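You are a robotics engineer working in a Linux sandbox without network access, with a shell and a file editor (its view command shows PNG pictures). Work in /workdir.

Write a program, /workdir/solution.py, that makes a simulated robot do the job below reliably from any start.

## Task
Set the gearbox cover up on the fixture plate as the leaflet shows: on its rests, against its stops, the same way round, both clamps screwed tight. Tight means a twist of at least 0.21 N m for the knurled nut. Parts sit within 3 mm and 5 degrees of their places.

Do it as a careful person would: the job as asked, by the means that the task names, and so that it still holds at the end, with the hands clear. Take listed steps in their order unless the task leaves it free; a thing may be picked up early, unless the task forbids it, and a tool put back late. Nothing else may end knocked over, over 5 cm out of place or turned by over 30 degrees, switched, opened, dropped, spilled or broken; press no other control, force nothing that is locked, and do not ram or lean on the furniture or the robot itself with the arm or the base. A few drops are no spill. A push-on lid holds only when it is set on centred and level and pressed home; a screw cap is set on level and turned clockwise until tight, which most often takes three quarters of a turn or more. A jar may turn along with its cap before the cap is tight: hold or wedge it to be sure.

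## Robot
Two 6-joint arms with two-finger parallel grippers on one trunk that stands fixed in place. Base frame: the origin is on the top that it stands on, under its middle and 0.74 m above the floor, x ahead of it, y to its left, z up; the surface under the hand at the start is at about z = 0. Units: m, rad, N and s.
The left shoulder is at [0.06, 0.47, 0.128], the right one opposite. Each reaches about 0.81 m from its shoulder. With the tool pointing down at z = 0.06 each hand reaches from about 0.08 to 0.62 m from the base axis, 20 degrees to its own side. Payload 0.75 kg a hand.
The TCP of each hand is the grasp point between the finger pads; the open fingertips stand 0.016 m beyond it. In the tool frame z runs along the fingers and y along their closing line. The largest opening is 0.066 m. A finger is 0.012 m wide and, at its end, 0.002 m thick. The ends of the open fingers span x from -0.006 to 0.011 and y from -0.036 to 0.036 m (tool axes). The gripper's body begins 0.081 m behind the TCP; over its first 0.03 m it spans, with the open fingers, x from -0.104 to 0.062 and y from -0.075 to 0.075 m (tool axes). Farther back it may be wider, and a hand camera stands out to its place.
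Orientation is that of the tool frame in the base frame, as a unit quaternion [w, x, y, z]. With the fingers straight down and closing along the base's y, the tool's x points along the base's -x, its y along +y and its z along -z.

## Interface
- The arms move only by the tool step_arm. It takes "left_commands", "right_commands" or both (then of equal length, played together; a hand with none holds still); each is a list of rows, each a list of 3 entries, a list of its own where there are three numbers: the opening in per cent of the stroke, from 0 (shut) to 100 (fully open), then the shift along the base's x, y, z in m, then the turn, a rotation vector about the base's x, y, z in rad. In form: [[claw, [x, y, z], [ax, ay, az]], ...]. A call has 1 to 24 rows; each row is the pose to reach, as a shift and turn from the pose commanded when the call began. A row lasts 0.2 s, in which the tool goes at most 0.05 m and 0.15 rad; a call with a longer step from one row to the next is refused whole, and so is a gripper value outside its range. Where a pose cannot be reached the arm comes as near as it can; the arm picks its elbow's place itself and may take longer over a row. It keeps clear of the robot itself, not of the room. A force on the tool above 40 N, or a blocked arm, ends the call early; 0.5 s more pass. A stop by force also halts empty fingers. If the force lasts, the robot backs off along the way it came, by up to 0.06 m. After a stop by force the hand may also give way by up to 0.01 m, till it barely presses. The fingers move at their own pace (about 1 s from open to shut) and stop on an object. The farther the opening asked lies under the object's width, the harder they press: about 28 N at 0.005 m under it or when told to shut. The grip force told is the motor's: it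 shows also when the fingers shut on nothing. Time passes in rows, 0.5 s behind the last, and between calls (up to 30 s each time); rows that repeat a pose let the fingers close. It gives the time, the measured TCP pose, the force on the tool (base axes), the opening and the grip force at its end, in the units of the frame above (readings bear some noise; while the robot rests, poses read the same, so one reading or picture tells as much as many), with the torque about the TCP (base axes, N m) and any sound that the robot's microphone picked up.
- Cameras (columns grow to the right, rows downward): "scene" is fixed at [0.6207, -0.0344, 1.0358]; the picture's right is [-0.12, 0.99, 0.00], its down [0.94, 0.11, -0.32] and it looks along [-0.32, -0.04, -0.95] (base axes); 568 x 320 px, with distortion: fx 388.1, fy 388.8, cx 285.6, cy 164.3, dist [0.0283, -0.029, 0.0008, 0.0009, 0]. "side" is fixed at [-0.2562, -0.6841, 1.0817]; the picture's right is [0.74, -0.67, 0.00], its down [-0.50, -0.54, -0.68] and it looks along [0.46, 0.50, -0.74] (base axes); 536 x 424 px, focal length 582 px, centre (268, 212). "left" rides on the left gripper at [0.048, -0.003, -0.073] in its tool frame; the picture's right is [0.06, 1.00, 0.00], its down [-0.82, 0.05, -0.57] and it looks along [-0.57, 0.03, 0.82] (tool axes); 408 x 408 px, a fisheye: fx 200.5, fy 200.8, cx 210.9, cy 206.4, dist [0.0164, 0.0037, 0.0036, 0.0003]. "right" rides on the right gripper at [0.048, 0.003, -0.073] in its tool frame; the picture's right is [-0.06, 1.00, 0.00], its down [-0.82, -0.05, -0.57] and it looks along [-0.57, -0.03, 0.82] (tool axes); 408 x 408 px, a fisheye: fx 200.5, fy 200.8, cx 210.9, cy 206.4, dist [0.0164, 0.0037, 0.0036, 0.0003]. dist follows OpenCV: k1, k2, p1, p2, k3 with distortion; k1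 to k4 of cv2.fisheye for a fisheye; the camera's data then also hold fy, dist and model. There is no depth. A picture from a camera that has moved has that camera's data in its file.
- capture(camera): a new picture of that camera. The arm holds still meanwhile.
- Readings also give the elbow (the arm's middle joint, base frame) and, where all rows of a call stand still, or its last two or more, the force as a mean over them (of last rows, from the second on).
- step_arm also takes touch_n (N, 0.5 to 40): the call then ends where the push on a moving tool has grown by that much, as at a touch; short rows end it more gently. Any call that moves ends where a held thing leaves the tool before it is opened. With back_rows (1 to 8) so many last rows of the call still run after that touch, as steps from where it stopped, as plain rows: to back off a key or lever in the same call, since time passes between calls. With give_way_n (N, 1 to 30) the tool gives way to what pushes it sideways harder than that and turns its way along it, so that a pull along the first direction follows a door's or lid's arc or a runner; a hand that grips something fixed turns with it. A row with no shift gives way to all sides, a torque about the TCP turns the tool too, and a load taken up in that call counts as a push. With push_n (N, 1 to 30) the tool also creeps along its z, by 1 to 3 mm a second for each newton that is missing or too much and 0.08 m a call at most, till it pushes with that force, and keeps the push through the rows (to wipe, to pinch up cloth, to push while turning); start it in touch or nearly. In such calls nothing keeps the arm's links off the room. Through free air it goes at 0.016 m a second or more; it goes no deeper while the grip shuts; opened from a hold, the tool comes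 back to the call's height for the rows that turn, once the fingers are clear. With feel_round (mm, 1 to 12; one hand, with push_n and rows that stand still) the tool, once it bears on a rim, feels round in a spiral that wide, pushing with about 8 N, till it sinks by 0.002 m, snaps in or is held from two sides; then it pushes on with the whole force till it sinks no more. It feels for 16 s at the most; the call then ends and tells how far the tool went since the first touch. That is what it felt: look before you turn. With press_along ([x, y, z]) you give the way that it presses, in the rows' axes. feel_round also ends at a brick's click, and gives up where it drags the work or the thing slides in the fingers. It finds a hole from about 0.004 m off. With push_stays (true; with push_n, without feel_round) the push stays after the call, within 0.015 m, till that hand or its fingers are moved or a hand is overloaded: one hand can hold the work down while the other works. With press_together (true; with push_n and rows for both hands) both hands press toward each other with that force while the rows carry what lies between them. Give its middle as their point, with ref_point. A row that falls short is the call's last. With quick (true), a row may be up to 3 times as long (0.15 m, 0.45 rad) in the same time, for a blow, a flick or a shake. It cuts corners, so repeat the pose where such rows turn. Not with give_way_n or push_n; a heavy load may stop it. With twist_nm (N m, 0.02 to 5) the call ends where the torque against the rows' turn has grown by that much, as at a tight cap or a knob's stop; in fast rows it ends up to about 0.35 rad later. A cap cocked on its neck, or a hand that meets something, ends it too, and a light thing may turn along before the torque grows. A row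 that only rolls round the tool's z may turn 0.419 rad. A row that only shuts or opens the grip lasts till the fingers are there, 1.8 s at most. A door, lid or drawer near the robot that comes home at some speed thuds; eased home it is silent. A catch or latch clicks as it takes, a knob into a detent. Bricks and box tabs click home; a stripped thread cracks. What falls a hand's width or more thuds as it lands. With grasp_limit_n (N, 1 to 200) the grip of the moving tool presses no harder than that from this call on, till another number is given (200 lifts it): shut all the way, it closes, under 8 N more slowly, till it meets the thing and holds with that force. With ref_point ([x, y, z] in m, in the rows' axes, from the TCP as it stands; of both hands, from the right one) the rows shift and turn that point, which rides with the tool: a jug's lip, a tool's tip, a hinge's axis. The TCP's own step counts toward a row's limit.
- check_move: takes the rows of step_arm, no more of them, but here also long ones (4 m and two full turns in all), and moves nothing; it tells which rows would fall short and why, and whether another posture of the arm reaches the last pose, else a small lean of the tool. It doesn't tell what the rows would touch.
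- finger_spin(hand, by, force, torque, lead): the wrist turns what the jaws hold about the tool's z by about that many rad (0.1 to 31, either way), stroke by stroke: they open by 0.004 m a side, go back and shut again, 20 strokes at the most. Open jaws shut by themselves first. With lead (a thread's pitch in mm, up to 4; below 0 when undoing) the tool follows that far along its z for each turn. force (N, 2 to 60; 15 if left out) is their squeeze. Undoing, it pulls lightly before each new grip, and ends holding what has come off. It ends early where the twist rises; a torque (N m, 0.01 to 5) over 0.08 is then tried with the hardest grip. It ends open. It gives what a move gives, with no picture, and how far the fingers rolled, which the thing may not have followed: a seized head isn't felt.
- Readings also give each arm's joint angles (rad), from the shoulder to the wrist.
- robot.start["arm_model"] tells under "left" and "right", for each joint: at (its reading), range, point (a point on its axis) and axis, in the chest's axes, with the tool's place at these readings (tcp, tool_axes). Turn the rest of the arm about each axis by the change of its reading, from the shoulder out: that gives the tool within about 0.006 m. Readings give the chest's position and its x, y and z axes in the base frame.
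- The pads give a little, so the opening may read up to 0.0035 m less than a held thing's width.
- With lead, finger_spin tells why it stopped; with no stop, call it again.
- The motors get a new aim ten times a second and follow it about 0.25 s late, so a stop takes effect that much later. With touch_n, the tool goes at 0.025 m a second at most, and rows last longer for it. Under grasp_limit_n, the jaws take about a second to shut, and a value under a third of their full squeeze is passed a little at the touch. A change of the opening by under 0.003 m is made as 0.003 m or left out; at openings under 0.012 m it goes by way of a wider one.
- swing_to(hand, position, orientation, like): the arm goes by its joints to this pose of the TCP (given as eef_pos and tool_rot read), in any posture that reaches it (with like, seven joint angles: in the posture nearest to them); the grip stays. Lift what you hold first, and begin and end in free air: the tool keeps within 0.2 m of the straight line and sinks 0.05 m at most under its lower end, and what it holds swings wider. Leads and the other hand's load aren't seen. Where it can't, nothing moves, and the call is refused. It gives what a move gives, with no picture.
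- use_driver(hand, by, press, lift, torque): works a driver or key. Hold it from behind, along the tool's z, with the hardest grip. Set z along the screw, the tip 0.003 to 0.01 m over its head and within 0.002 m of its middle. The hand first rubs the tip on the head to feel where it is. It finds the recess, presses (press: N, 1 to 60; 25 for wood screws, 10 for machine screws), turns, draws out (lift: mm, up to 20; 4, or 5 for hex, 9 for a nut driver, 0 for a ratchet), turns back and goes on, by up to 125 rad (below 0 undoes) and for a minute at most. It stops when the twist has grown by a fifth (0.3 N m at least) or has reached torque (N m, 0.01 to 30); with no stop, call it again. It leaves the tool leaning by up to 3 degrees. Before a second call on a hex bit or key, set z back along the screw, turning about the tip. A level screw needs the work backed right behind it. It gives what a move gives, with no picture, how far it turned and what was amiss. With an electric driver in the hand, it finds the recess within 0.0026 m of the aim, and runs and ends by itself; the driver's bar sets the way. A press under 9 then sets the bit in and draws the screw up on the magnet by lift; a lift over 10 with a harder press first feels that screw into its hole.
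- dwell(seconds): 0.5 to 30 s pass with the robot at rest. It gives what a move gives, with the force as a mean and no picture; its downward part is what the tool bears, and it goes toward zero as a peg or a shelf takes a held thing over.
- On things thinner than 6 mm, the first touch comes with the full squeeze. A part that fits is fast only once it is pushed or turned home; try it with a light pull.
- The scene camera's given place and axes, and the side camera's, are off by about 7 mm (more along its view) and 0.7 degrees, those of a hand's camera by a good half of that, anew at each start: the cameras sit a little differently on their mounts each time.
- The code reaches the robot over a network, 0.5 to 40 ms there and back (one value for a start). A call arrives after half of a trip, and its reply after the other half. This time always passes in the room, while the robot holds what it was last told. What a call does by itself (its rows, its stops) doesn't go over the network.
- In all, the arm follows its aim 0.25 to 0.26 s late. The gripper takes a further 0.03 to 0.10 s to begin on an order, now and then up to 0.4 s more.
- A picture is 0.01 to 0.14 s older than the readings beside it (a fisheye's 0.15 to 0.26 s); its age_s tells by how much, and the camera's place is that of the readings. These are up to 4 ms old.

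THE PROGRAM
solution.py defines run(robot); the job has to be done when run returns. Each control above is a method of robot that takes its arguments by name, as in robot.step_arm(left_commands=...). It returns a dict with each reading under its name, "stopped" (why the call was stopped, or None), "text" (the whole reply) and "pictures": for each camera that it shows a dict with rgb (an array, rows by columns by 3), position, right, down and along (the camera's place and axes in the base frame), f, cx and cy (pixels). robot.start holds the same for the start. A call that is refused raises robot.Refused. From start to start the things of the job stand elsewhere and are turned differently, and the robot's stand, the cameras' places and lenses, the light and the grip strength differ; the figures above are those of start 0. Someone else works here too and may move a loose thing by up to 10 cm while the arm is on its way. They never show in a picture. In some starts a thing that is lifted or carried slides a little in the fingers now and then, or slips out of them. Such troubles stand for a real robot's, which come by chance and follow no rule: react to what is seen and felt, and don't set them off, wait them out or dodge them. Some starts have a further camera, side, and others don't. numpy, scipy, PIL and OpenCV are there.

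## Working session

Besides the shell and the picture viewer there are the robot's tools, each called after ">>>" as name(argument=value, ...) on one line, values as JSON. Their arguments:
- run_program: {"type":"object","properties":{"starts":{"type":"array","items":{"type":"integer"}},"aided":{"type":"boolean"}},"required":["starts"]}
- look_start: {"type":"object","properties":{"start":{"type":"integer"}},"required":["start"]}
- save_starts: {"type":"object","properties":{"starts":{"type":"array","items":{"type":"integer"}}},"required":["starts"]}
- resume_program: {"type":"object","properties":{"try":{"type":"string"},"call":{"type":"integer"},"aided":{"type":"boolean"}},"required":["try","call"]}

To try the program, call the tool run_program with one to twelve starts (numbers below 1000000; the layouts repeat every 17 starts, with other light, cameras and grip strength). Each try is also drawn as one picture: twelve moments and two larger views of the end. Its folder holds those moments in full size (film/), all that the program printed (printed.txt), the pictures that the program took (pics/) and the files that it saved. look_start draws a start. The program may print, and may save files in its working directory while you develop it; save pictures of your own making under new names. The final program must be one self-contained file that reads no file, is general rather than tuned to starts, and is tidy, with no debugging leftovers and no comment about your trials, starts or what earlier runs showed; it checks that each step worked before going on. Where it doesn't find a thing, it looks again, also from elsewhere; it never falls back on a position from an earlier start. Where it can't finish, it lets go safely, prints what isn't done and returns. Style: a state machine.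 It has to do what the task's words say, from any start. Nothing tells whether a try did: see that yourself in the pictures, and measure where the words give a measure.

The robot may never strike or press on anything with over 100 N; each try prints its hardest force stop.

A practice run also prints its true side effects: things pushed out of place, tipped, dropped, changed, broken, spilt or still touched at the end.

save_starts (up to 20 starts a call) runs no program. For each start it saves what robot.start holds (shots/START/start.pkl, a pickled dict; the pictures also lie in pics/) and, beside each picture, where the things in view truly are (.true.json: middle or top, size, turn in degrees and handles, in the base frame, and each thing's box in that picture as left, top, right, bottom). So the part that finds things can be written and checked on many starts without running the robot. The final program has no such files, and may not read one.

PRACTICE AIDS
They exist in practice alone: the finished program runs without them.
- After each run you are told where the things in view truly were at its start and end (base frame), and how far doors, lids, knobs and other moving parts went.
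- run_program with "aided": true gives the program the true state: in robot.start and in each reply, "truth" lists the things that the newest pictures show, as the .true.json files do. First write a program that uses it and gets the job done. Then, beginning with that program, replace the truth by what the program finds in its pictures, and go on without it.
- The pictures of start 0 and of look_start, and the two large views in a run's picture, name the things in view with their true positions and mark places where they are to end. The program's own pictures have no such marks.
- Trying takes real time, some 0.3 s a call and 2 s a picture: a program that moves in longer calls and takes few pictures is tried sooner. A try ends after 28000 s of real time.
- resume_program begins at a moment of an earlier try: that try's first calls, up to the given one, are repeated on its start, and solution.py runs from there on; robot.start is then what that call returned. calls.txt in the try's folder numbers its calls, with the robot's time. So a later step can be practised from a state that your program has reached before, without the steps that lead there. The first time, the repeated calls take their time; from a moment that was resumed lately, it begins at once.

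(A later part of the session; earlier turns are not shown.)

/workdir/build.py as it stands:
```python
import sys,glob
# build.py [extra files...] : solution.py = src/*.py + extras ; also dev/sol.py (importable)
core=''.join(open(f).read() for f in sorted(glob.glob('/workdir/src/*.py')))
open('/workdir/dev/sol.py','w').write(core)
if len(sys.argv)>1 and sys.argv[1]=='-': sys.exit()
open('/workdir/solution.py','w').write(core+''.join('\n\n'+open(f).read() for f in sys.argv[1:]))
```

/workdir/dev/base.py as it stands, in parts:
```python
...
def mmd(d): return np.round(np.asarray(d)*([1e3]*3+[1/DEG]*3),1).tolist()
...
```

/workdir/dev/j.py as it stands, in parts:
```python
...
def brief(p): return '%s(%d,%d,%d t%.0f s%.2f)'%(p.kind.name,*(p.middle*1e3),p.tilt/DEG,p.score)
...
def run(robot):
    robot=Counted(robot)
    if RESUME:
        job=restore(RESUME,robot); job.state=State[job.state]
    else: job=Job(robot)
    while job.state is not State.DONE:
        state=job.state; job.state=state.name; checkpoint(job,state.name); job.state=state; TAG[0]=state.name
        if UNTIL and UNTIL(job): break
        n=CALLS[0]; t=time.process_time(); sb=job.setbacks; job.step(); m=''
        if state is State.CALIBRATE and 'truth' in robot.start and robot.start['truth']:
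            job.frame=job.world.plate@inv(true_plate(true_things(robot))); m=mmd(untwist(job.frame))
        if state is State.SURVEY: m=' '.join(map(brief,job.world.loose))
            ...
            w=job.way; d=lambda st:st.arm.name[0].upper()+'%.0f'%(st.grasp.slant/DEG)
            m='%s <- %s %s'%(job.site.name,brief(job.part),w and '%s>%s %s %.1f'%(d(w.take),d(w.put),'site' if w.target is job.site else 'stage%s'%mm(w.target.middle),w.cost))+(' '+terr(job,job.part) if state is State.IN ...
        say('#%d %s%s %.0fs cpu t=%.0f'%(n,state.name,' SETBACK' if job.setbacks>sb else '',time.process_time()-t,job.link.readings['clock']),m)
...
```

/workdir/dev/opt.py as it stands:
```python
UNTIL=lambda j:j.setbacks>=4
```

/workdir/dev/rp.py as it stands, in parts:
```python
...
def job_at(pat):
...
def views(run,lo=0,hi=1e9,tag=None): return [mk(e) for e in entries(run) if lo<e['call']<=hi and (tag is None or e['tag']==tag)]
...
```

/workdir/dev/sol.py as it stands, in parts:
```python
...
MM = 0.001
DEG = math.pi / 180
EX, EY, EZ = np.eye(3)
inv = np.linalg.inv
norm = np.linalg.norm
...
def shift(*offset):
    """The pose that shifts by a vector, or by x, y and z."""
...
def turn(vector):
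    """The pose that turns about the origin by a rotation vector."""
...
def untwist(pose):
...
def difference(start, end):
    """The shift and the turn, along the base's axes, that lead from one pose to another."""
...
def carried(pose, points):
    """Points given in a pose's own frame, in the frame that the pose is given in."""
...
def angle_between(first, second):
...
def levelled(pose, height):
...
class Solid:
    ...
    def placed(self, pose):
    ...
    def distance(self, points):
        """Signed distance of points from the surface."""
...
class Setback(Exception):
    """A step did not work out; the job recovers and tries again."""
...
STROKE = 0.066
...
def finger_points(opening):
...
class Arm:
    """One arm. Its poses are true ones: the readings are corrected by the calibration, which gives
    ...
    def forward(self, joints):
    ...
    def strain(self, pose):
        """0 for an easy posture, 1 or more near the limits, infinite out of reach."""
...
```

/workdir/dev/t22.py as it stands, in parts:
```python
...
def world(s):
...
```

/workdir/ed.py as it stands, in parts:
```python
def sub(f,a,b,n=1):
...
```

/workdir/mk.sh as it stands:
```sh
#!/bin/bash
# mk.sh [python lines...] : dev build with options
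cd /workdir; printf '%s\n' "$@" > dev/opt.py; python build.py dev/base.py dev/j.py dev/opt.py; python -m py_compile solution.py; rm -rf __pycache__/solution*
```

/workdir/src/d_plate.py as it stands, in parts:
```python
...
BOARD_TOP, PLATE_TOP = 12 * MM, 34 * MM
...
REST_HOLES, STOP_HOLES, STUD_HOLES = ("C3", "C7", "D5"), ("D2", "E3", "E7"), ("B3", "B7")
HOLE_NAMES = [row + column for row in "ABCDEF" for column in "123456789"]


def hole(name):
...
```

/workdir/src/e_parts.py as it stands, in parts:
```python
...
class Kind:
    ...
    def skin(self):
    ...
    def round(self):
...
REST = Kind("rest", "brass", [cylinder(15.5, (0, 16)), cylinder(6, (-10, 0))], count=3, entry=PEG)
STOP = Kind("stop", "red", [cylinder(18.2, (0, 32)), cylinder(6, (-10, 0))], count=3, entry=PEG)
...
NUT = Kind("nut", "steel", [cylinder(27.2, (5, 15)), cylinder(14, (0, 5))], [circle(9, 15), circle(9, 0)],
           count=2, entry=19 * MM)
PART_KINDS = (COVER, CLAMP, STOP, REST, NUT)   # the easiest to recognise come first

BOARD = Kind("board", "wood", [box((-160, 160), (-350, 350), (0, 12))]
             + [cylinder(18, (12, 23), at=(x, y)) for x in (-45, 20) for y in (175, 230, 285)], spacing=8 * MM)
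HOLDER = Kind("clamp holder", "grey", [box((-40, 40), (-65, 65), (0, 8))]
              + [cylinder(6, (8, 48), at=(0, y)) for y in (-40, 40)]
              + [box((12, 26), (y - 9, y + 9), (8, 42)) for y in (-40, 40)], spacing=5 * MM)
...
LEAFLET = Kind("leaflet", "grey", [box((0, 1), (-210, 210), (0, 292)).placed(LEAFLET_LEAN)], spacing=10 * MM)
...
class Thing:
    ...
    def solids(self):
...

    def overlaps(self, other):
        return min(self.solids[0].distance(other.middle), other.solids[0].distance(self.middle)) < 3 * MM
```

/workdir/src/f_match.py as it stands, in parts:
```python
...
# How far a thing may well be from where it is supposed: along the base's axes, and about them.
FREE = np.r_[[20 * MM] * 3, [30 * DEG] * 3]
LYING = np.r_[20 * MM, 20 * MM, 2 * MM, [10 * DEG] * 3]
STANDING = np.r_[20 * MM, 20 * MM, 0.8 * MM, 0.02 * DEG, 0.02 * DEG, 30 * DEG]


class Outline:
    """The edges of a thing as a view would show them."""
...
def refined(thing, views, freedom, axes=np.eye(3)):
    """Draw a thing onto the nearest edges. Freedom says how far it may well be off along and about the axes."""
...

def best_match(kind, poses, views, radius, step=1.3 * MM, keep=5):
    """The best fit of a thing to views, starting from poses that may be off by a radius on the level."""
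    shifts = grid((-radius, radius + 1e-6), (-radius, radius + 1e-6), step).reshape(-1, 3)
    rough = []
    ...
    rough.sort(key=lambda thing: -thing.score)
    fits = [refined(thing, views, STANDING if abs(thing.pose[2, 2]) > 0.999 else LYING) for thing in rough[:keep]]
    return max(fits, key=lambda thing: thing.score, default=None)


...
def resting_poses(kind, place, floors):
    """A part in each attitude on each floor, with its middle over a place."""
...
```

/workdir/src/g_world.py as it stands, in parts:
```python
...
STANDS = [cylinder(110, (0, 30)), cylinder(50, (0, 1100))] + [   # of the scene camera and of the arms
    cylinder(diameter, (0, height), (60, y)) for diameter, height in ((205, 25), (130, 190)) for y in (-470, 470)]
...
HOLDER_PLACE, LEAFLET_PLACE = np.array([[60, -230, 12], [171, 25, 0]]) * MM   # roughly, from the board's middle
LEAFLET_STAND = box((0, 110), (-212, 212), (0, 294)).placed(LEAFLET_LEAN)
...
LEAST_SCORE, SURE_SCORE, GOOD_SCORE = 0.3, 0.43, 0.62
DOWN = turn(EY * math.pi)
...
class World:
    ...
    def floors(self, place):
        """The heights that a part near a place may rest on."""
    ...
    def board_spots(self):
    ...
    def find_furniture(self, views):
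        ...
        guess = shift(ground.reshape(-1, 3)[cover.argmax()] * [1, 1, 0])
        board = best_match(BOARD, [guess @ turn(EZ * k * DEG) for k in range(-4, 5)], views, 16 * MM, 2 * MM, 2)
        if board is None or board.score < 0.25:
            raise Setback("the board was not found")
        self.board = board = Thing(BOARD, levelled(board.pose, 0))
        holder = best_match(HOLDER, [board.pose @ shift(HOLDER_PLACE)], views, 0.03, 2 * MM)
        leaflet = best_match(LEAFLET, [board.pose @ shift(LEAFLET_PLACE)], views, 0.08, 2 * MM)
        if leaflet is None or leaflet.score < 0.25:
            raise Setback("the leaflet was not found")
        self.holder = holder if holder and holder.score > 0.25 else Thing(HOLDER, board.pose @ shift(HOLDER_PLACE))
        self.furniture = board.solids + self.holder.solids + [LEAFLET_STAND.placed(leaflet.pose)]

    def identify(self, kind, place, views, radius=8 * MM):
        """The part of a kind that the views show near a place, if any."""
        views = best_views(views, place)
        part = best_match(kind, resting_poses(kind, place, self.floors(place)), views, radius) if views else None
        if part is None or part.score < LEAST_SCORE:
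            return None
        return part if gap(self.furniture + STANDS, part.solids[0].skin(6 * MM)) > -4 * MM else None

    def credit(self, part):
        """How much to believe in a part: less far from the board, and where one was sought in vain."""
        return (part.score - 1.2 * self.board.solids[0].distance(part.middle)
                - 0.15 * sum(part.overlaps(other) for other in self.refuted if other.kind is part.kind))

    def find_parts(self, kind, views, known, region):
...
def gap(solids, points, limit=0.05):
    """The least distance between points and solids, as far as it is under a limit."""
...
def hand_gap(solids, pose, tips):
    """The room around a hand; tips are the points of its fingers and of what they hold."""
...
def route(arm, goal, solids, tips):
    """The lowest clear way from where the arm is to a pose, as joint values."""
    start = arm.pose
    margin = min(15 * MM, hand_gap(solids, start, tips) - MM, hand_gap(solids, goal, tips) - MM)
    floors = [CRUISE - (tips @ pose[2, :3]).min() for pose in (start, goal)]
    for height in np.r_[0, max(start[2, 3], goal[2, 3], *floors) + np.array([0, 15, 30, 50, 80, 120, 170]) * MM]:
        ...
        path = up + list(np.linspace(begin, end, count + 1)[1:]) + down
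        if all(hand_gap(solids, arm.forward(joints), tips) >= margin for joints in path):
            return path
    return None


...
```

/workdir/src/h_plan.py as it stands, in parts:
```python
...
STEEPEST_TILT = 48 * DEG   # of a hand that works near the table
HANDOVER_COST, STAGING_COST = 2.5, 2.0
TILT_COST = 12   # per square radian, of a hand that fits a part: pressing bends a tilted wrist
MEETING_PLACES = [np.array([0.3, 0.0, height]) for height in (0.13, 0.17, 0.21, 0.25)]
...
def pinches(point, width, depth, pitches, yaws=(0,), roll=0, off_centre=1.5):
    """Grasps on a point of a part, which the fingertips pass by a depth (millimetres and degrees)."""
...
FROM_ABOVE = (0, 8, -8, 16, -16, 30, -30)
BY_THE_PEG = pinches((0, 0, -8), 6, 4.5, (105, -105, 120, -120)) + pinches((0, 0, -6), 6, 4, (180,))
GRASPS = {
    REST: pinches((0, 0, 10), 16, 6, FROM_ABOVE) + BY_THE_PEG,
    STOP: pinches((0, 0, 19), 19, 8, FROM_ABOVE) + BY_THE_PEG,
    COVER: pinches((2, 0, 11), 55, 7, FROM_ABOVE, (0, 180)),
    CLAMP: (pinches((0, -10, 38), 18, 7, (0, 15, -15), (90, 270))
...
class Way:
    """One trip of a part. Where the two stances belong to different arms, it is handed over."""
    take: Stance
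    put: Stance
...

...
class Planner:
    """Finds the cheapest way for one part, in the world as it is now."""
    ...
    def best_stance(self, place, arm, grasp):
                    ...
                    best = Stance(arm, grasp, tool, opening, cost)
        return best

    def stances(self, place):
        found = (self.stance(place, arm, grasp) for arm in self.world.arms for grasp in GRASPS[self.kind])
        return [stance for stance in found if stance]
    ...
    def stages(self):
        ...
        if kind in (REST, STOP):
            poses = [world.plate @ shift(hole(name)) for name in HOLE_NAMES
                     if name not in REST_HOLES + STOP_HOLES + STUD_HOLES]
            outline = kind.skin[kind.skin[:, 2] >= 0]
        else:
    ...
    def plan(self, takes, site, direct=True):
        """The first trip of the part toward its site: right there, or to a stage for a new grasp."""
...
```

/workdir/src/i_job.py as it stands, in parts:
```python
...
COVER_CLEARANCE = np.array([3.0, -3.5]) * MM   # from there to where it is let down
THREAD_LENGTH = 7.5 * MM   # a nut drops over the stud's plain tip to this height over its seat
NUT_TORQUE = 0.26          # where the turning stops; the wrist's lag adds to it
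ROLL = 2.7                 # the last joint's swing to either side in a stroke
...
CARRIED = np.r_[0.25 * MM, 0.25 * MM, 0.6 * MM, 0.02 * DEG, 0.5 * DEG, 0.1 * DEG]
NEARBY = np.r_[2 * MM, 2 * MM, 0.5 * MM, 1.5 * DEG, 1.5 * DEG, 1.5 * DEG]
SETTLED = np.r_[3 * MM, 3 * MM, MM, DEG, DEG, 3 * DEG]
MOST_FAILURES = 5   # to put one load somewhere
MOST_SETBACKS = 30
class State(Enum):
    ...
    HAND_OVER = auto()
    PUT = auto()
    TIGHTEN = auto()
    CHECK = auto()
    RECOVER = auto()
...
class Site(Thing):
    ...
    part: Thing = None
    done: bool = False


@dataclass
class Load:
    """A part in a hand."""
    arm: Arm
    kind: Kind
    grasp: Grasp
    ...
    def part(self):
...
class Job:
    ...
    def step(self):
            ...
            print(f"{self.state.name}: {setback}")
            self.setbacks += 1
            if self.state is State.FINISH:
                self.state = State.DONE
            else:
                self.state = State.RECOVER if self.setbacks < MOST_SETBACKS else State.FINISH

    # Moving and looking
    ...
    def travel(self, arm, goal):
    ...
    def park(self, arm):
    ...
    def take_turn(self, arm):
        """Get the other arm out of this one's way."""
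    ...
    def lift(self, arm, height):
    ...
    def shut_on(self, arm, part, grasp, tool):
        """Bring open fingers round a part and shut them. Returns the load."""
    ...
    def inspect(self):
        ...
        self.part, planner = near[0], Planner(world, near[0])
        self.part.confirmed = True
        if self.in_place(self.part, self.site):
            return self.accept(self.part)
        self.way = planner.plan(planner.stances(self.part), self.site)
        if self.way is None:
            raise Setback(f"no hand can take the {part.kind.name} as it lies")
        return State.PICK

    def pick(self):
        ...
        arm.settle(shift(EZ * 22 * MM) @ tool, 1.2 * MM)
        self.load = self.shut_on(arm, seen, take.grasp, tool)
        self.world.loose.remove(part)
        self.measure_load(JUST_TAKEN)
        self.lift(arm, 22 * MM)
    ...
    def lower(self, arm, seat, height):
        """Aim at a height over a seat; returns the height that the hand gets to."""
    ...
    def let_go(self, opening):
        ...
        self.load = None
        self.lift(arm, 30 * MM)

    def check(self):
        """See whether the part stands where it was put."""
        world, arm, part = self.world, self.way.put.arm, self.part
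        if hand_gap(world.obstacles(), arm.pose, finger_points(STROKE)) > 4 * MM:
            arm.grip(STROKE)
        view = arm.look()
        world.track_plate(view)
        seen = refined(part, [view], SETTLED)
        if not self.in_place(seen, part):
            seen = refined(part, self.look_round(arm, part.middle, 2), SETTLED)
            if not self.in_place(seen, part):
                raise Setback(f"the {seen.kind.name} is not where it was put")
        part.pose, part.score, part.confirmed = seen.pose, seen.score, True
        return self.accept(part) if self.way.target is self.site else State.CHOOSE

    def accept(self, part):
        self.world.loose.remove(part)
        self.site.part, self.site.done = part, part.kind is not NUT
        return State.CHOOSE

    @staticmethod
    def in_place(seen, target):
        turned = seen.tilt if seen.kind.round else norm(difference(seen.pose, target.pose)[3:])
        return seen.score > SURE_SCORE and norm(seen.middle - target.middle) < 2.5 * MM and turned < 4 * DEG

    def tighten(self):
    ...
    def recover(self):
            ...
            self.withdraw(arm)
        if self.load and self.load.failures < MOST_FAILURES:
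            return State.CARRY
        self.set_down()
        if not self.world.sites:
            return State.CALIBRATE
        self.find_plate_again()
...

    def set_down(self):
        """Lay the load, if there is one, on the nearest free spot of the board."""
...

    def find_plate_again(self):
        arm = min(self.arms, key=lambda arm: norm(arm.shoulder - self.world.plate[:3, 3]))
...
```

View /workdir/v/a.png

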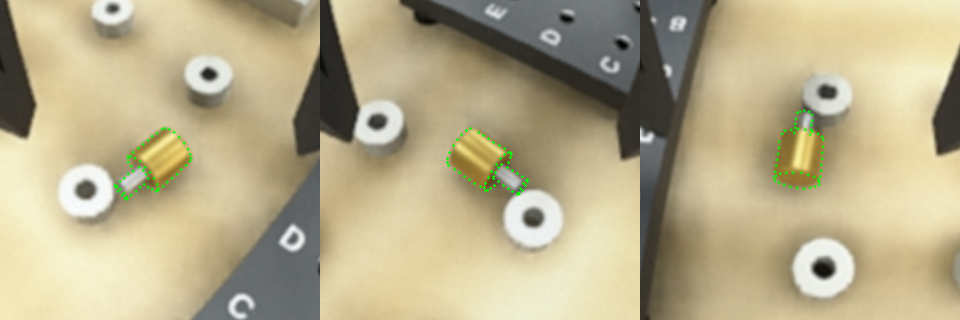

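```bash
cd /workdir/dev && ls ../runs | tr '\n' ' '; cat t23.py; cat t22.py; cat lay.py | head -30; python lay.py 2>/dev/null | cut -c1-260
```

```text
002_start11 003_start0 004_start0 004_start13 004_start4 005_start1 006_start0 007_start1 007_start10 007_start11 007_start12 007_start2 007_start3 007_start4 007_start5 007_start6 007_start7 007_start8 007_start9 008_start7 009_start7 010_start7 011_start1 011_start7 012_start7 013_start1 013_start7 014_start7 015_start7 016_start7 017_start7 018_start7 019_start7 020_start1 020_start15 from rp import *
for r in ('011_start7','011_start1'):
    j=job_at(r+'/cp_*SURVEY.pkl');V=views(r,tag='SURVEY');W=j.world;t=time.time();W.find_furniture(V);print(time.time()-t);W.update(V,WORK_AREA);print(time.time()-t,' '.join(map(brief,W.loose)))
from ld import *
from lay import things
import sys
N=np.eye(4)
def arms():
    A=[]
    for n in('left','right'):
        a=FA(n,N,np.zeros(6),N);A.append(a)
    return A
def world(s):
    T=things(s);W=World(arms());W.plate=true_plate(T);b=[t for t in T if t['name'].endswith('board')][0]['centre']
    W.board=Thing(BOARD,shift(b[0],b[1],0)); W.holder=Thing(HOLDER,W.board.pose@shift(HOLDER_PLACE))
    L=[t['centre'][1] for t in T if t['name']=='leaflet'] or [b[1]+.04]
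    W.furniture=W.board.solids+W.holder.solids+[LEAFLET_STAND.placed(shift(b[0]+.171,L[0] if s else -.093,0))]
    W.parts=[true_part(t) for t in T if t['name'] in NAMES];return W
def sites(W):
    P=W.plate
    return [Thing(REST,P@shift(hole(h))) for h in REST_HOLES]+[Thing(STOP,P@shift(hole(h))) for h in STOP_HOLES]+[Thing(COVER,P@shift(0,0,.016))]+[Thing(CLAMP,P@shift(hole(h))) for h in STUD_HOLES]+[Thing(NUT,P@shift(hole(h)+EZ*.042)) for h in STUD_HOLES]
if __name__=='__main__':
 for s in range(int(sys.argv[1]),17,int(sys.argv[2])):
    W=world(s);done=[];line=f'{s}:';t0=time.time()
    for site in sites(W):
        line+=' '+site.kind.name[0]
        for leg in range(3):
            O=[]
            for p in W.parts:
                if p.kind is site.kind and p not in done:
                    pl=Planner(W,p);w=pl.plan(pl.stances(p),site)
                    if w:O.append((w.cost,p,w,pl))
            if not O: line+='[NONE]';break
            c,p,w,pl=min(O,key=lambda o:o[0]);d=lambda st:st.arm.name[0].upper()+('%.0f'%(st.grasp.slant/DEG) if st.grasp.slant>.01 else '')
            line+='[%s%s %.1f]'%(d(w.take),'>'+d(w.put) if w.put.arm is not w.take.arm else '',c)
            if w.put.arm is not w.take.arm:
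                try: h,t=pl.meeting(w.take.arm,w.take.grasp,w.put.arm,w.put.grasp);line+='z%.0f'%(h[2,3]*100)
                except Setback: line+='NOMEET'
            p.pose=w.target.pose
            if w.target is site: done.append(p);break
    print(line,'%.0fs'%(time.time()-t0),flush=True)
import json,glob
def things(s):
    out=[]
    for f in sorted(glob.glob(f'/workdir/shots/{s}/pics/*.true.json')):
        for t in json.load(open(f))['things']:
            if not any(t['name']==o['name'] and t['centre']==o['centre'] for o in out): out.append(t)
    return out
if __name__=='__main__':
  N={'fixture plate':'P','rest button':'r','stop post':'s','cast gearbox cover':'C','heel clamp':'k','knurled nut':'n','measuring fixture kit board':'B'}
  for s in range(17):
    T=things(s);line=f'{s}:'
    for n,c in N.items():
        for t in T:
            if t['name']==n:
                p=t['centre'];line+=f" {c}({p[0]*1e3:.0f},{p[1]*1e3:.0f}"+(f",{p[2]*1e3:.0f}" if c in 'rsn' else '')+(f" y{t['yaw']:.0f}" if c in 'PCk' or t['tilt'] else '')+(f" t{t['tilt']}" if t['tilt'] else '')+')'
    print(line)
0: P(342,-90 y-90) r(327,85,26) r(422,331,8 y5 t90) r(376,240,25) s(473,-146,33) s(415,164,33) s(564,188,9 y89 t90) C(472,140 y93) k(430,-280 y-90) k(430,-360 y-90) n(501,-340,20) n(359,-454,13 y177 t90) B(372,-90)
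1: P(342,-40 y-90) r(378,213,20 y-22 t90) r(327,190,26) r(327,160,25) s(457,-33,33) s(342,233,33) s(404,307,33) C(472,190 y93) k(430,-230 y-90) k(430,-310 y-90) n(322,-320,20) n(392,-379,20) B(372,-40)
2: P(292,-90 y-90) r(310,208,20 y66 t90) r(294,243,25) r(373,253,25) s(430,-48,33) s(449,240,33) s(515,199,9 y90 t90) C(422,140 y93) k(380,-280 y-90) k(380,-360 y-90) n(291,-397,20) n(359,-456,13 y32 t90) B(322,-90)
3: P(292,-90 y-90) r(243,211,20 y-110 t90) r(268,50,20 y-23 t90) r(476,215,25) s(328,101,21 y154 t90) s(389,285,12 y-14 t75) s(305,188,33) C(422,140 y93) k(380,-280 y-90) k(380,-360 y-90) n(272,-245,20) n(363,-454,13 y-2 t90) B(322,-90)
4: P(394,-42 y-73) r(350,239,25) r(433,292,25) r(308,217,20 y-159 t90) s(362,138,33) s(470,309,33) s(525,246,33) C(472,190 y93) k(430,-230 y-90) k(430,-310 y-90) n(322,-230,20) n(351,-317,20) B(372,-40)
5: P(374,-40 y-14) r(412,211,25) r(359,187,25) r(327,245,26) s(363,121,21 y-112 t90) s(456,301,33) s(402,295,33) C(472,190 y93) k(430,-230 y-90) k(430,-310 y-90) n(509,-349,20) n(349,-342,20) B(372,-40)
6: P(375,-67 y-23) r(375,164,20 y157 t90) r(385,248,25) r(470,252,25) s(363,76,21 y-41 t90) s(427,241,33) s(351,227,21 y145 t90) C(472,140 y93) k(430,-280 y-90) k(430,-360 y-90) n(322,-280,20) n(353,-344,20) B(372,-90)
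7: P(336,-98 y-2) r(304,180,25) r(277,140,26) r(370,235,25) s(334,22,33) s(410,252,33) s(309,213,33) C(422,140 y93) k(380,-280 y-90) k(380,-360 y-90) n(381,-425,20) n(466,-351,20) B(322,-90)
8: P(342,-40 y-90) r(370,185,25) r(343,233,25) r(459,299,25) s(479,77,33) s(398,280,33) s(333,170,33) C(472,190 y93) k(430,-230 y-90) k(430,-310 y-90) n(351,-264,20) n(406,-400,12 y-65 t53) B(372,-40)
9: P(342,-40 y-90) r(334,158,20 y-163 t90) r(476,283,25) r(604,251,8 y-122 t90) s(477,-61,33) s(322,223,33) s(433,321,21) C(472,190 y93) k(430,-230 y-90) k(430,-310 y-90) n(391,-399,13 y89 t56) n(356,-307,20) B(372,-40)
10: P(342,-90 y-90) r(405,207,25) r(363,162,25) r(384,269,13) s(497,-76,33) s(322,216,33) s(484,245,33) C(472,140 y93) k(430,-280 y-90) k(430,-360 y-90) n(450,-449,13 y121 t62) n(363,-455,13 y-5 t90) B(372,-90)
11: P(292,-90 y-90) r(291,231,25) r(308,157,25) r(375,313,13 y-177 t180) s(283,-239,33) s(409,248,33) s(317,195,33) C(422,140 y93) k(380,-280 y-90) k(380,-360 y-90) n(297,-390,20) n(401,-414,20) B(322,-90)
12: P(342,-90 y-90) r(439,272,13) r(373,254,25) r(593,203,13 y83 t180) s(345,129,22 y-59 t90) s(390,215,33) s(335,241,33) C(472,140 y93) k(430,-280 y-90) k(430,-360 y-90) n(321,-306,20) n(504,-403,20) B(372,-90)
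13: P(290,-103 y-173) r(324,178,25) r(296,232,25) r(277,195,26) s(437,19,33) s(260,182,21 y22 t90) s(349,218,33) C(422,140 y93) k(380,-280 y-90) k(380,-360 y-90) n(272,-280,20) n(463,-335,20) B(322,-90)
14: P(292,-90 y-90) r(296,147,25) r(428,251,25) r(327,228,25) s(404,-169,33) s(492,202,21) s(304,181,33) C(422,140 y93) k(380,-280 y-90) k(380,-360 y-90) n(347,-449,12 y-57 t57) n(310,-338,20) B(322,-90)
15: P(342,-90 y-90) r(328,213,25) r(410,160,25) r(497,238,25) s(455,-57,33) s(381,244,33) s(420,257,33) C(472,140 y93) k(430,-280 y-90) k(430,-360 y-90) n(325,-375,20) n(385,-427,20) B(372,-90)
16: P(292,-90 y-90) r(269,100,25) r(446,243,25) r(299,244,25) s(448,-129,33) s(363,169,22 y111 t90) s(315,157,21 y114 t90) C(422,140 y93) k(380,-280 y-90) k(380,-360 y-90) n(272,-280,20) n(275,-449,13 y1 t57) B(322,-90)
```

```bash
cd /workdir && cat > /tmp/p1.py <<'E'
from ed import sub
# route: fall back on the roomiest way
sub('src/g_world.py','''    """The lowest clear way from where the arm is to a pose, as joint values."""
    start = arm.pose
    margin = min(15 * MM, hand_gap(solids, start, tips) - MM, hand_gap(solids, goal, tips) - MM)
''','''    """The lowest roomy way from where the arm is to a pose, else the roomiest one, as joint values."""
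    start = arm.pose
    margin = min(15 * MM, hand_gap(solids, start, tips) - MM, hand_gap(solids, goal, tips) - MM)
    best, most = None, min(margin - MM, 4 * MM)
''')
sub('src/g_world.py','''        if all(hand_gap(solids, arm.forward(joints), tips) >= margin for joints in path):
            return path
    return None
''','''        room = min(hand_gap(solids, arm.forward(joints), tips) for joints in path)
        if room > most + 0.5 * MM:
            best, most = path, room
        if room >= margin:
            return path
    return best
''')
# seats and doubts
sub('src/g_world.py','''        part = best_match(kind, resting_poses(kind, place, self.floors(place)), views, radius) if views else None
        if part is None or part.score < LEAST_SCORE:
            return None
        return part if gap(self.furniture + STANDS, part.solids[0].skin(6 * MM)) > -4 * MM else None

    def credit(self, part):
        """How much to believe in a part: less far from the board, and where one was sought in vain."""
        return (part.score - 1.2 * self.board.solids[0].distance(part.middle)
                - 0.15 * sum(part.overlaps(other) for other in self.refuted if other.kind is part.kind))
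''','''        fits = matches(kind, resting_poses(kind, place, self.floors(place)), views, radius)
        seats = [Thing(kind, pose) for pose in self.seats(kind)]
        fits += [refined(seat, views, SETTLED) for seat in seats if norm((seat.middle - place)[:2]) < 2 * radius]
        fits = [part for part in fits if part.score > LEAST_SCORE
                and gap(self.furniture + STANDS, part.solids[0].skin(6 * MM)) > -4 * MM]
        return max(fits, key=lambda part: self.credit(part) + 0.08 * any(map(part.matches, seats)), default=None)

    def seats(self, kind):
        """The free places of the fixture that take a kind of part."""
        poses = [site.pose for site in self.sites if site.kind is kind and not site.part]
        if kind in (REST, STOP):
            return [self.plate @ shift(hole(name)) for name in SPARE_HOLES] + poses
        return [shift(EZ * THREAD_LENGTH * k / 3) @ pose for pose in poses for k in range(4 if kind is NUT else 1)]

    def credit(self, part):
        """How much to believe in a part: less far from the board, and as one was sought in vain."""
        return (part.score - 1.2 * self.board.solids[0].distance(part.middle)
                - 0.12 * sum(part.matches(other, 6 * MM, 25 * DEG) for other in self.refuted))
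''')
sub('src/g_world.py','''        board = best_match(BOARD, [guess @ turn(EZ * k * DEG) for k in range(-4, 5)], views, 16 * MM, 2 * MM, 2)
        if board is None or board.score < 0.25:
            raise Setback("the board was not found")
        self.board = board = Thing(BOARD, levelled(board.pose, 0))
        holder = best_match(HOLDER, [board.pose @ shift(HOLDER_PLACE)], views, 0.03, 2 * MM)
        leaflet = best_match(LEAFLET, [board.pose @ shift(LEAFLET_PLACE)], views, 0.08, 2 * MM)
        if leaflet is None or leaflet.score < 0.25:
            raise Setback("the leaflet was not found")
        self.holder = holder if holder and holder.score > 0.25 else Thing(HOLDER, board.pose @ shift(HOLDER_PLACE))
        self.furniture = board.solids + self.holder.solids + [LEAFLET_STAND.placed(leaflet.pose)]
''','''
        def found(kind, poses, radius):
            fits = [thing for thing in matches(kind, poses, views, radius, 2 * MM, 2) if thing.score > 0.25]
            if not fits:
                raise Setback(f"the {kind.name} was not found")
            return Thing(kind, max(fits, key=lambda thing: thing.score).pose)

        board = found(BOARD, [guess @ turn(EZ * k * DEG) for k in range(-4, 5)], 16 * MM)
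        board.pose = levelled(board.pose, 0)
        holder = found(HOLDER, [board.pose @ shift(HOLDER_PLACE)], 30 * MM)
        leaflet = found(LEAFLET, [board.pose @ shift(LEAFLET_PLACE)], 80 * MM)
        self.board, self.holder = board, holder
        self.furniture = board.solids + holder.solids + [LEAFLET_STAND.placed(leaflet.pose)]
''')
sub('src/f_match.py','''def best_match(kind, poses, views, radius, step=1.3 * MM, keep=5):
    """The best fit of a thing to views, starting from poses that may be off by a radius on the level."""''','''def matches(kind, poses, views, radius, step=1.3 * MM, keep=5):
    """The best fits of a thing to views, starting from poses that may be off by a radius on the level."""''')
sub('src/f_match.py','''    fits = [refined(thing, views, STANDING if abs(thing.pose[2, 2]) > 0.999 else LYING) for thing in rough[:keep]]
    return max(fits, key=lambda thing: thing.score, default=None)
''','''    return [refined(thing, views, STANDING if abs(thing.pose[2, 2]) > 0.999 else LYING) for thing in rough[:keep]]
''')
sub('src/f_match.py','''FREE = np.r_[[20 * MM] * 3, [30 * DEG] * 3]
''','')
sub('src/f_match.py','''0.02 * DEG, 0.02 * DEG, 30 * DEG]
''','''0.02 * DEG, 0.02 * DEG, 30 * DEG]
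SETTLED = np.r_[3 * MM, 3 * MM, MM, DEG, DEG, 3 * DEG]
NEARBY = np.r_[2 * MM, 2 * MM, 0.5 * MM, 1.5 * DEG, 1.5 * DEG, 1.5 * DEG]
''')
sub('src/i_job.py','''NEARBY = np.r_[2 * MM, 2 * MM, 0.5 * MM, 1.5 * DEG, 1.5 * DEG, 1.5 * DEG]
SETTLED = np.r_[3 * MM, 3 * MM, MM, DEG, DEG, 3 * DEG]
''','')
sub('src/i_job.py','''THREAD_LENGTH = 7.5 * MM   # a nut drops over the stud's plain tip to this height over its seat
''','')
sub('src/e_parts.py','''PART_KINDS =''','''THREAD_LENGTH = 7.5 * MM   # a nut drops over the stud's plain tip to this height over its seat
PART_KINDS =''')
sub('src/e_parts.py','''    def overlaps(self, other):''','''    def matches(self, other, distance=2.5 * MM, angle=4 * DEG):
        """Whether two things are alike, and in the same place and attitude."""
        turned = (angle_between(self.pose[:3, 2], other.pose[:3, 2]) if self.kind.round
                  else norm(difference(self.pose, other.pose)[3:]))
        return self.kind is other.kind and norm(self.middle - other.middle) < distance and turned < angle

    def overlaps(self, other):''')
sub('src/d_plate.py','''"123456789"]
''','''"123456789"]
SPARE_HOLES = [name for name in HOLE_NAMES if name not in REST_HOLES + STOP_HOLES + STUD_HOLES]
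''')
sub('src/h_plan.py','''            poses = [world.plate @ shift(hole(name)) for name in HOLE_NAMES
                     if name not in REST_HOLES + STOP_HOLES + STUD_HOLES]
''','''            poses = [world.plate @ shift(hole(name)) for name in SPARE_HOLES]
''')
sub('src/h_plan.py','''    REST: pinches((0, 0, 10), 16, 6, FROM_ABOVE) + BY_THE_PEG,
    STOP: pinches((0, 0, 19), 19, 8, FROM_ABOVE) + BY_THE_PEG,
''','''    REST: pinches((0, 0, 10), 16, 6, FROM_ABOVE) + BY_THE_PEG + pinches((0, 0, 8), 16, 4.5, FROM_THE_SIDE),
    STOP: pinches((0, 0, 19), 19, 8, FROM_ABOVE) + BY_THE_PEG + pinches((0, 0, 16), 19, 5, FROM_THE_SIDE),
''')
sub('src/h_plan.py','''BY_THE_PEG =''','''FROM_THE_SIDE = (60, -60, 90, -90, 120, -120, 180)
BY_THE_PEG =''')
sub('src/h_plan.py','''    """One trip of a part. Where the two stances belong to different arms, it is handed over."""''','''    """One trip of a part. Where the two stances belong to different arms, it is handed over.
    With no target, it is only laid down where it is easier to get at."""''')
sub('src/h_plan.py','''HANDOVER_COST, STAGING_COST = 2.5, 2.0''','''HANDOVER_COST, STAGING_COST, LAYING_COST = 2.5, 2.0, 12.0''')
sub('src/h_plan.py','''                        break
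        return best

    def meeting''','''                        break
        ways = [Way(take, None, None, take.cost + LAYING_COST) for take in takes]
        return best or min(ways, key=lambda way: way.cost, default=None)

    def roomy_spot(self, arm, tips):
        """A tool pose that rests the points of a hand and its load on a roomy spot of the board."""
        attitude = arm.pose if angle_between(arm.pose[:3, 2], -EZ) < STEEPEST_TILT else DOWN
        standing = [solid for solid in self.solids if solid.pose[2, 3] > BOARD_TOP]
        options = []
        for spot, yaw in itertools.product(self.world.board_spots(), range(0, 360, 45)):
            pose = turn(EZ * yaw * DEG) @ attitude
            pose[:3, 3] = spot - EZ * (tips @ pose[2, :3]).min()
            if arm.strain(pose) < 1:
                inside = -(np.abs(carried(inv(self.world.board.pose), spot)) - BOARD.solids[0].half)[:2].max()
                room = min(hand_gap(standing, pose, tips), inside, 30 * MM)
                options.append((arm.strain(pose) + 2 * norm(spot - MEETING_PLACES[0]) - 100 * room, room, pose))
        _, room, pose = min(options, key=lambda option: option[0], default=(0, 0, None))
        if room < 3 * MM:
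            raise Setback(f"there is no room for the {self.kind.name} on the board")
        return pose

    def meeting''')
# job
sub('src/i_job.py','''    PUT = auto()
''','''    PUT = auto()
    LAY_DOWN = auto()
''')
sub('src/i_job.py','''        self.part.confirmed = True
        if self.in_place(self.part, self.site):
            return self.accept(self.part)
''','''        self.part.confirmed = True
        for site in world.sites:
            if not site.part and site.holds(self.part):
                return self.accept(self.part, site)
''')
sub('src/i_job.py','''    done: bool = False

''','''    done: bool = False

    def holds(self, part):
        """Whether a part is here; a nut may still be anywhere on the thread."""
        height = np.clip(part.pose[2, 3] - self.pose[2, 3], 0, THREAD_LENGTH * (self.kind is NUT))
        return self.matches(Thing(part.kind, shift(-EZ * height) @ part.pose))

''')
sub('src/i_job.py','''        self.load = self.shut_on(arm, seen, take.grasp, tool)
        self.world.loose.remove(part)
''','''        self.world.refuted.append(part)
        self.load = self.shut_on(arm, seen, take.grasp, tool)
        self.world.refuted.remove(part)
        self.world.loose.remove(part)
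''')
sub('src/i_job.py','''        if self.way is None:
            load.failures = MOST_FAILURES
            raise Setback(f"there is no way for the {load.kind.name} in the hand")
''','''        if self.way.target is None or load.failures >= MOST_FAILURES:
            return State.LAY_DOWN
''')
sub('src/i_job.py','''        self.lift(arm, 30 * MM)

    def check(self):''','''        self.lift(arm, 30 * MM)

    def lay_down(self):
        """Lay the load on the board, from where it can be taken anew."""
        load, arm = self.load, self.load.arm
        self.setbacks += 1
        self.take_turn(arm)
        pose = Planner(self.world, load.part).roomy_spot(arm, self.tips(arm))
        self.travel(arm, shift(EZ * 20 * MM) @ pose)
        self.lower(arm, pose, -2 * MM)
        self.world.loose.append(Thing(load.kind, load.part.pose, SURE_SCORE))
        self.let_go(min(STROKE, load.grasp.width + 12 * MM))
        return State.CHOOSE

    def check(self):''')
sub('src/i_job.py','''        return self.accept(part) if self.way.target is self.site else State.CHOOSE

    def accept(self, part):
        self.world.loose.remove(part)
        self.site.part, self.site.done = part, part.kind is not NUT
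        return State.CHOOSE

    @staticmethod
    def in_place(seen, target):
        turned = seen.tilt if seen.kind.round else norm(difference(seen.pose, target.pose)[3:])
        return seen.score > SURE_SCORE and norm(seen.middle - target.middle) < 2.5 * MM and turned < 4 * DEG
''','''        return self.accept(part, self.site) if self.way.target is self.site else State.CHOOSE

    def accept(self, part, site):
        self.world.loose.remove(part)
        site.part, site.done = part, part.kind is not NUT
        return State.CHOOSE

    @staticmethod
    def in_place(seen, target):
        return seen.score > LEAST_SCORE and seen.matches(target)
''')
s=open('src/i_job.py').read()
a=s.index('    def set_down(self):'); b=s.index('    def find_plate_again')
s=s[:a]+s[b:]
open('src/i_job.py','w').write(s)
sub('src/i_job.py','''        if self.load and self.load.failures < MOST_FAILURES:
            return State.CARRY
        self.set_down()
''','''        if self.load:
            return State.CARRY
''')
sub('src/i_job.py','''        self.set_down()
        for arm in self.arms:
            self.park(arm)''','''        if self.load:
            self.lay_down()
        for arm in self.arms:
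            self.park(arm)''')
sub('src/i_job.py','''            self.setbacks += 1
            if self.state is State.FINISH:
                self.state = State.DONE
            else:
                self.state = State.RECOVER if self.setbacks < MOST_SETBACKS else State.FINISH
''','''            self.setbacks += 1
            self.state = State.DONE if self.state is State.FINISH else State.RECOVER
        if self.setbacks >= MOST_SETBACKS and self.state is not State.DONE:
            self.state = State.FINISH
''')
sub('dev/j.py',"w and '%s>%s %s %.1f'","w and w.put and '%s>%s %s %.1f'")
E
PYTHONPATH=. python /tmp/p1.py && python build.py - && cd dev && sed -i 's/^print(open.*$//' t31.py && python t31.py | grep -E "^[0-9]" && cat > t33.py <<'E'
from rp import *
j=job_at('020_start1/cp_0261_RECOVER.pkl'); W=j.world
p=j.part; t=time.time();pl=Planner(W,p)
S=pl.stances(p);print([(s.arm.name,round(s.grasp.slant/DEG),round(s.cost,1)) for s in S],time.time()-t)
w=pl.plan(S,j.site);print(w.take.grasp.slant/DEG,w.put,w.cost,time.time()-t)
Arm.pose=property(lambda s:w.take.tool)
tips=np.vstack([finger_points(w.take.grasp.width), carried(inv(w.take.grasp.pose), p.kind.skin)])
print(mmd(untwist(pl.roomy_spot(w.take.arm,tips))),time.time()-t)
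j=job_at('020_start15/cp_0178_INSPECT.pkl'); W=j.world; W.refuted=[]
V=views('020_start15',178,185);print(brief(W.identify(REST,j.part.middle,V,.01)))
V=views('020_start15',146,178);print(brief(W.identify(REST,j.part.middle,V,.008)))
E
python t33.py
```

```text
30 0.08233973961309006 [ 1.14  0.68  1.02 -0.04  1.47  0.1 ] 0.013836451052899448 True
40 0.11622199022855335 [ 1.14  0.68  1.   -0.04  1.5   0.1 ] 0.016970808394499177 True
50 0.15972498753430922 [ 1.14  0.67  0.97 -0.04  1.53  0.1 ] 0.020151146147990424 True
65 0.24772636506895618 [ 1.14  0.67  0.93 -0.04  1.58  0.1 ] 0.0249028577673325 True
80 0.3715894132905474 [ 1.14  0.67  0.88 -0.04  1.63  0.1 ] 0.032954762686168954 True
[('left', 60, np.float64(0.5)), ('left', 60, np.float64(1.1)), ('left', 90, np.float64(0.0)), ('left', 90, np.float64(0.1)), ('left', 120, np.float64(0.8)), ('left', 120, np.float64(0.5))] 0.29973721504211426
90.00000000000001 None 12.014386126166867 15.203467607498169
[273.4, 144.1, 32.0, -4.4, -178.0, -0.1] 19.98688006401062
rest(280,11,41 t0 s0.83)
rest(280,12,42 t0 s0.55)
```

```bash
cd /workdir && ./mk.sh "UNTIL=lambda j:j.setbacks>=5"
```

```text
(no output)
```

>>> run_program(starts=[7,15,1,2], aided=true)

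```text
start 7: the program ran to its end; ended at 1280 s after 652 calls; force stops 0; side effects: none; picture: runs/021_start7/film.png
truly, at the start (base frame, m): fixture plate middle [0.336, -0.098, 0.054], turned -2.0 degrees; rest button middle [0.304, 0.18, 0.025], turned 178.0 degrees; rest button middle [0.277, 0.14, 0.026], turned -90.0 degrees; rest button middle [0.37, 0.235, 0.025], turned 48.0 degrees; stop post middle [0.334, 0.022, 0.033], turned 61.0 degrees; stop post middle [0.41, 0.252, 0.033], turned 25.0 degrees; stop post middle [0.309, 0.213, 0.033], turned 105.0 degrees; cast gearbox cover middle [0.422, 0.14, 0.025], turned 93.0 degrees; heel clamp middle [0.38, -0.28, 0.041], turned -90.0 degrees; heel clamp middle [0.38, -0.36, 0.041], turned -90.0 degrees; knurled nut middle [0.381, -0.425, 0.02], turned 8.0 degrees; knurled nut middle [0.466, -0.351, 0.02], turned 97.0 degrees; measuring fixture kit board middle [0.322, -0.09, 0.012], turned -90.0 degrees; clamp holder middle [0.382, -0.32, 0.036], turned -90.0 degrees; red test lead middle [0.356, 0.315, 0.003]; red banana plug middle [0.202, 0.295, 0.006], turned -90.0 degrees
truly, at the end (base frame, m): fixture plate middle [0.336, -0.098, 0.054], turned -2.0 degrees; rest button middle [0.286, -0.109, 0.037], turned 58.0 degrees; rest button middle [0.337, -0.086, 0.037], turned -150.0 degrees; rest button middle [0.386, -0.112, 0.037], turned -167.0 degrees; stop post middle [0.387, -0.062, 0.045], turned 58.0 degrees; stop post middle [0.261, -0.084, 0.045], turned -20.0 degrees; stop post middle [0.287, -0.059, 0.045], turned 32.0 degrees; cast gearbox cover middle [0.335, -0.097, 0.063], turned -2.0 degrees; heel clamp middle [0.286, -0.136, 0.055], turned -1.0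 degrees; heel clamp middle [0.384, -0.139, 0.055], turned -2.0 degrees; knurled nut middle [0.285, -0.134, 0.083], turned 15.0 degrees; knurled nut middle [0.385, -0.137, 0.083], turned 86.0 degrees; yellow banana plug middle [0.202, 0.38, 0.006], turned -90.0 degrees; red banana plug middle [0.202, 0.335, 0.006], turned -90.0 degrees; yellow banana plug middle [0.202, 0.42, 0.006], turned -90.0 degrees; red banana plug middle [0.202, 0.295, 0.006], turned -90.0 degrees

start 15: the program ran to its end; ended at 1383 s after 652 calls; force stops 0; side effects: none; picture: runs/021_start15/film.png
truly, at the start (base frame, m): fixture plate middle [0.342, -0.09, 0.054], turned -90.0 degrees; rest button middle [0.328, 0.213, 0.025], turned 76.0 degrees; rest button middle [0.41, 0.16, 0.025], turned -136.0 degrees; rest button middle [0.497, 0.238, 0.025], turned 122.0 degrees; stop post middle [0.455, -0.057, 0.033], turned 6.0 degrees; stop post middle [0.381, 0.244, 0.033], turned 140.0 degrees; stop post middle [0.42, 0.257, 0.033], turned 161.0 degrees; cast gearbox cover middle [0.472, 0.14, 0.025], turned 93.0 degrees; heel clamp middle [0.43, -0.28, 0.041], turned -90.0 degrees; heel clamp middle [0.43, -0.36, 0.041], turned -90.0 degrees; knurled nut middle [0.325, -0.375, 0.02], turned -104.0 degrees; knurled nut middle [0.385, -0.427, 0.02], turned -126.0 degrees; measuring fixture kit board middle [0.372, -0.09, 0.012], turned -90.0 degrees; red banana plug middle [0.252, 0.295, 0.006], turned -90.0 degrees; red test lead middle [0.406, 0.315, 0.003]; red banana plug middle [0.252, 0.335, 0.006], turned -90.0 degrees
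truly, at the end (base frame, m): fixture plate middle [0.342, -0.09, 0.054], turned -90.0 degrees; rest button middle [0.329, -0.14, 0.037], turned -40.0 degrees; rest button middle [0.355, -0.09, 0.037], turned -150.0 degrees; rest button middle [0.33, -0.04, 0.037], turned -102.0 degrees; stop post middle [0.38, -0.14, 0.045], turned 11.0 degrees; stop post middle [0.355, -0.014, 0.046], turned 75.0 degrees; stop post middle [0.38, -0.04, 0.045], turned 75.0 degrees; cast gearbox cover middle [0.343, -0.088, 0.063], turned -90.0 degrees; heel clamp middle [0.303, -0.041, 0.055], turned -90.0 degrees; heel clamp middle [0.304, -0.139, 0.055], turned -90.0 degrees; knurled nut middle [0.305, -0.14, 0.083], turned -92.0 degrees; knurled nut middle [0.305, -0.04, 0.083], turned -114.0 degrees; yellow banana plug middle [0.252, 0.38, 0.006], turned -90.0 degrees; red banana plug middle [0.252, 0.335, 0.006], turned -90.0 degrees; yellow banana plug middle [0.252, 0.42, 0.006], turned -90.0 degrees; red banana plug middle [0.252, 0.295, 0.006], turned -90.0 degrees

start 1: the program ran to its end; ended at 1533 s after 697 calls; force stops 0; side effects: none; picture: runs/021_start1/film.png
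truly, at the start (base frame, m): fixture plate middle [0.342, -0.04, 0.054], turned -90.0 degrees; rest button middle [0.378, 0.213, 0.02], turned -22.0 degrees; rest button middle [0.327, 0.19, 0.026], turned -90.0 degrees; rest button middle [0.327, 0.16, 0.025], turned -76.0 degrees; stop post middle [0.457, -0.033, 0.033], turned 34.0 degrees; stop post middle [0.342, 0.233, 0.033], turned 41.0 degrees; stop post middle [0.404, 0.307, 0.033], turned 70.0 degrees; cast gearbox cover middle [0.472, 0.19, 0.025], turned 93.0 degrees; heel clamp middle [0.43, -0.23, 0.041], turned -90.0 degrees; heel clamp middle [0.43, -0.31, 0.041], turned -90.0 degrees; knurled nut middle [0.322, -0.32, 0.02], turned -11.0 degrees; knurled nut middle [0.392, -0.379, 0.02], turned -27.0 degrees; measuring fixture kit board middle [0.372, -0.04, 0.012], turned -90.0 degrees; red banana plug middle [0.252, 0.345, 0.006], turned -90.0 degrees; red banana plug middle [0.252, 0.385, 0.006], turned -90.0 degrees; red test lead middle [0.406, 0.365, 0.003]
truly, at the end (base frame, m): fixture plate middle [0.342, -0.04, 0.054], turned -90.0 degrees; rest button middle [0.354, -0.04, 0.037], turned 135.0 degrees; rest button middle [0.329, -0.09, 0.037], turned 149.0 degrees; rest button middle [0.33, 0.01, 0.037], turned 164.0 degrees; stop post middle [0.38, -0.09, 0.045], turned 46.0 degrees; stop post middle [0.355, 0.035, 0.045], turned 25.0 degrees; stop post middle [0.38, 0.01, 0.045], turned 45.0 degrees; cast gearbox cover middle [0.343, -0.04, 0.063], turned -90.0 degrees; heel clamp middle [0.302, 0.01, 0.055], turned -90.0 degrees; heel clamp middle [0.303, -0.089, 0.055], turned -89.0 degrees; knurled nut middle [0.305, -0.09, 0.083], turned -43.0 degrees; knurled nut middle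 [0.305, 0.01, 0.083], turned 5.0 degrees; red banana plug middle [0.252, 0.345, 0.006], turned -90.0 degrees; red banana plug middle [0.252, 0.385, 0.006], turned -90.0 degrees; black banana plug middle [0.252, -0.425, 0.006], turned -90.0 degrees; yellow banana plug middle [0.252, 0.43, 0.006], turned -90.0 degrees
CHOOSE: no stop is in sight

start 2: the program ran to its end; ended at 2533 s after 974 calls; force stops 0; side effects: none; picture: runs/021_start2/film.png
truly, at the start (base frame, m): fixture plate middle [0.292, -0.09, 0.054], turned -90.0 degrees; rest button middle [0.31, 0.208, 0.02], turned 66.0 degrees; rest button middle [0.294, 0.243, 0.025], turned 81.0 degrees; rest button middle [0.373, 0.253, 0.025], turned 48.0 degrees; stop post middle [0.43, -0.048, 0.033], turned 140.0 degrees; stop post middle [0.449, 0.24, 0.033], turned -163.0 degrees; stop post middle [0.515, 0.199, 0.009], turned 90.0 degrees; cast gearbox cover middle [0.422, 0.14, 0.025], turned 93.0 degrees; heel clamp middle [0.38, -0.28, 0.041], turned -90.0 degrees; heel clamp middle [0.38, -0.36, 0.041], turned -90.0 degrees; knurled nut middle [0.291, -0.397, 0.02], turned 130.0 degrees; knurled nut middle [0.359, -0.456, 0.013], turned 32.0 degrees; measuring fixture kit board middle [0.322, -0.09, 0.012], turned -90.0 degrees; clamp holder middle [0.382, -0.32, 0.036], turned -90.0 degrees; leaflet middle [0.589, -0.05, 0.133], turned -90.0 degrees; red banana plug middle [0.202, 0.295, 0.006], turned -90.0 degrees
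truly, at the end (base frame, m): fixture plate middle [0.287, -0.095, 0.054], turned -92.0 degrees; rest button middle [0.299, -0.096, 0.037], turned -171.0 degrees; rest button middle [0.272, -0.145, 0.037], turned -27.0 degrees; rest button middle [0.275, -0.045, 0.037], turned 76.0 degrees; stop post middle [0.326, -0.046, 0.045], turned -173.0 degrees; stop post middle [0.302, -0.019, 0.046], turned 165.0 degrees; stop post middle [0.323, -0.146, 0.045], turned 79.0 degrees; cast gearbox cover middle [0.287, -0.093, 0.063], turned -92.0 degrees; heel clamp middle [0.245, -0.144, 0.055], turned -92.0 degrees; heel clamp middle [0.249, -0.044, 0.055], turned -92.0 degrees; knurled nut middle [0.251, -0.044, 0.083], turned 139.0 degrees; knurled nut middle [0.248, -0.144, 0.083], turned 110.0 degrees; yellow banana plug middle [0.202, 0.38, 0.006], turned -90.0 degrees; red banana plug middle [0.202, 0.335, 0.006], turned -90.0 degrees; yellow banana plug middle [0.202, 0.42, 0.006], turned -90.0 degrees; red banana plug middle [0.202, 0.295, 0.006], turned -90.0 degrees
HAND_OVER: the left arm was stopped: stopped in row 5 (left hand): the held thing left the tool; the commanded pose is now the measured one
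TIGHTEN: there is no nut on the stud
```

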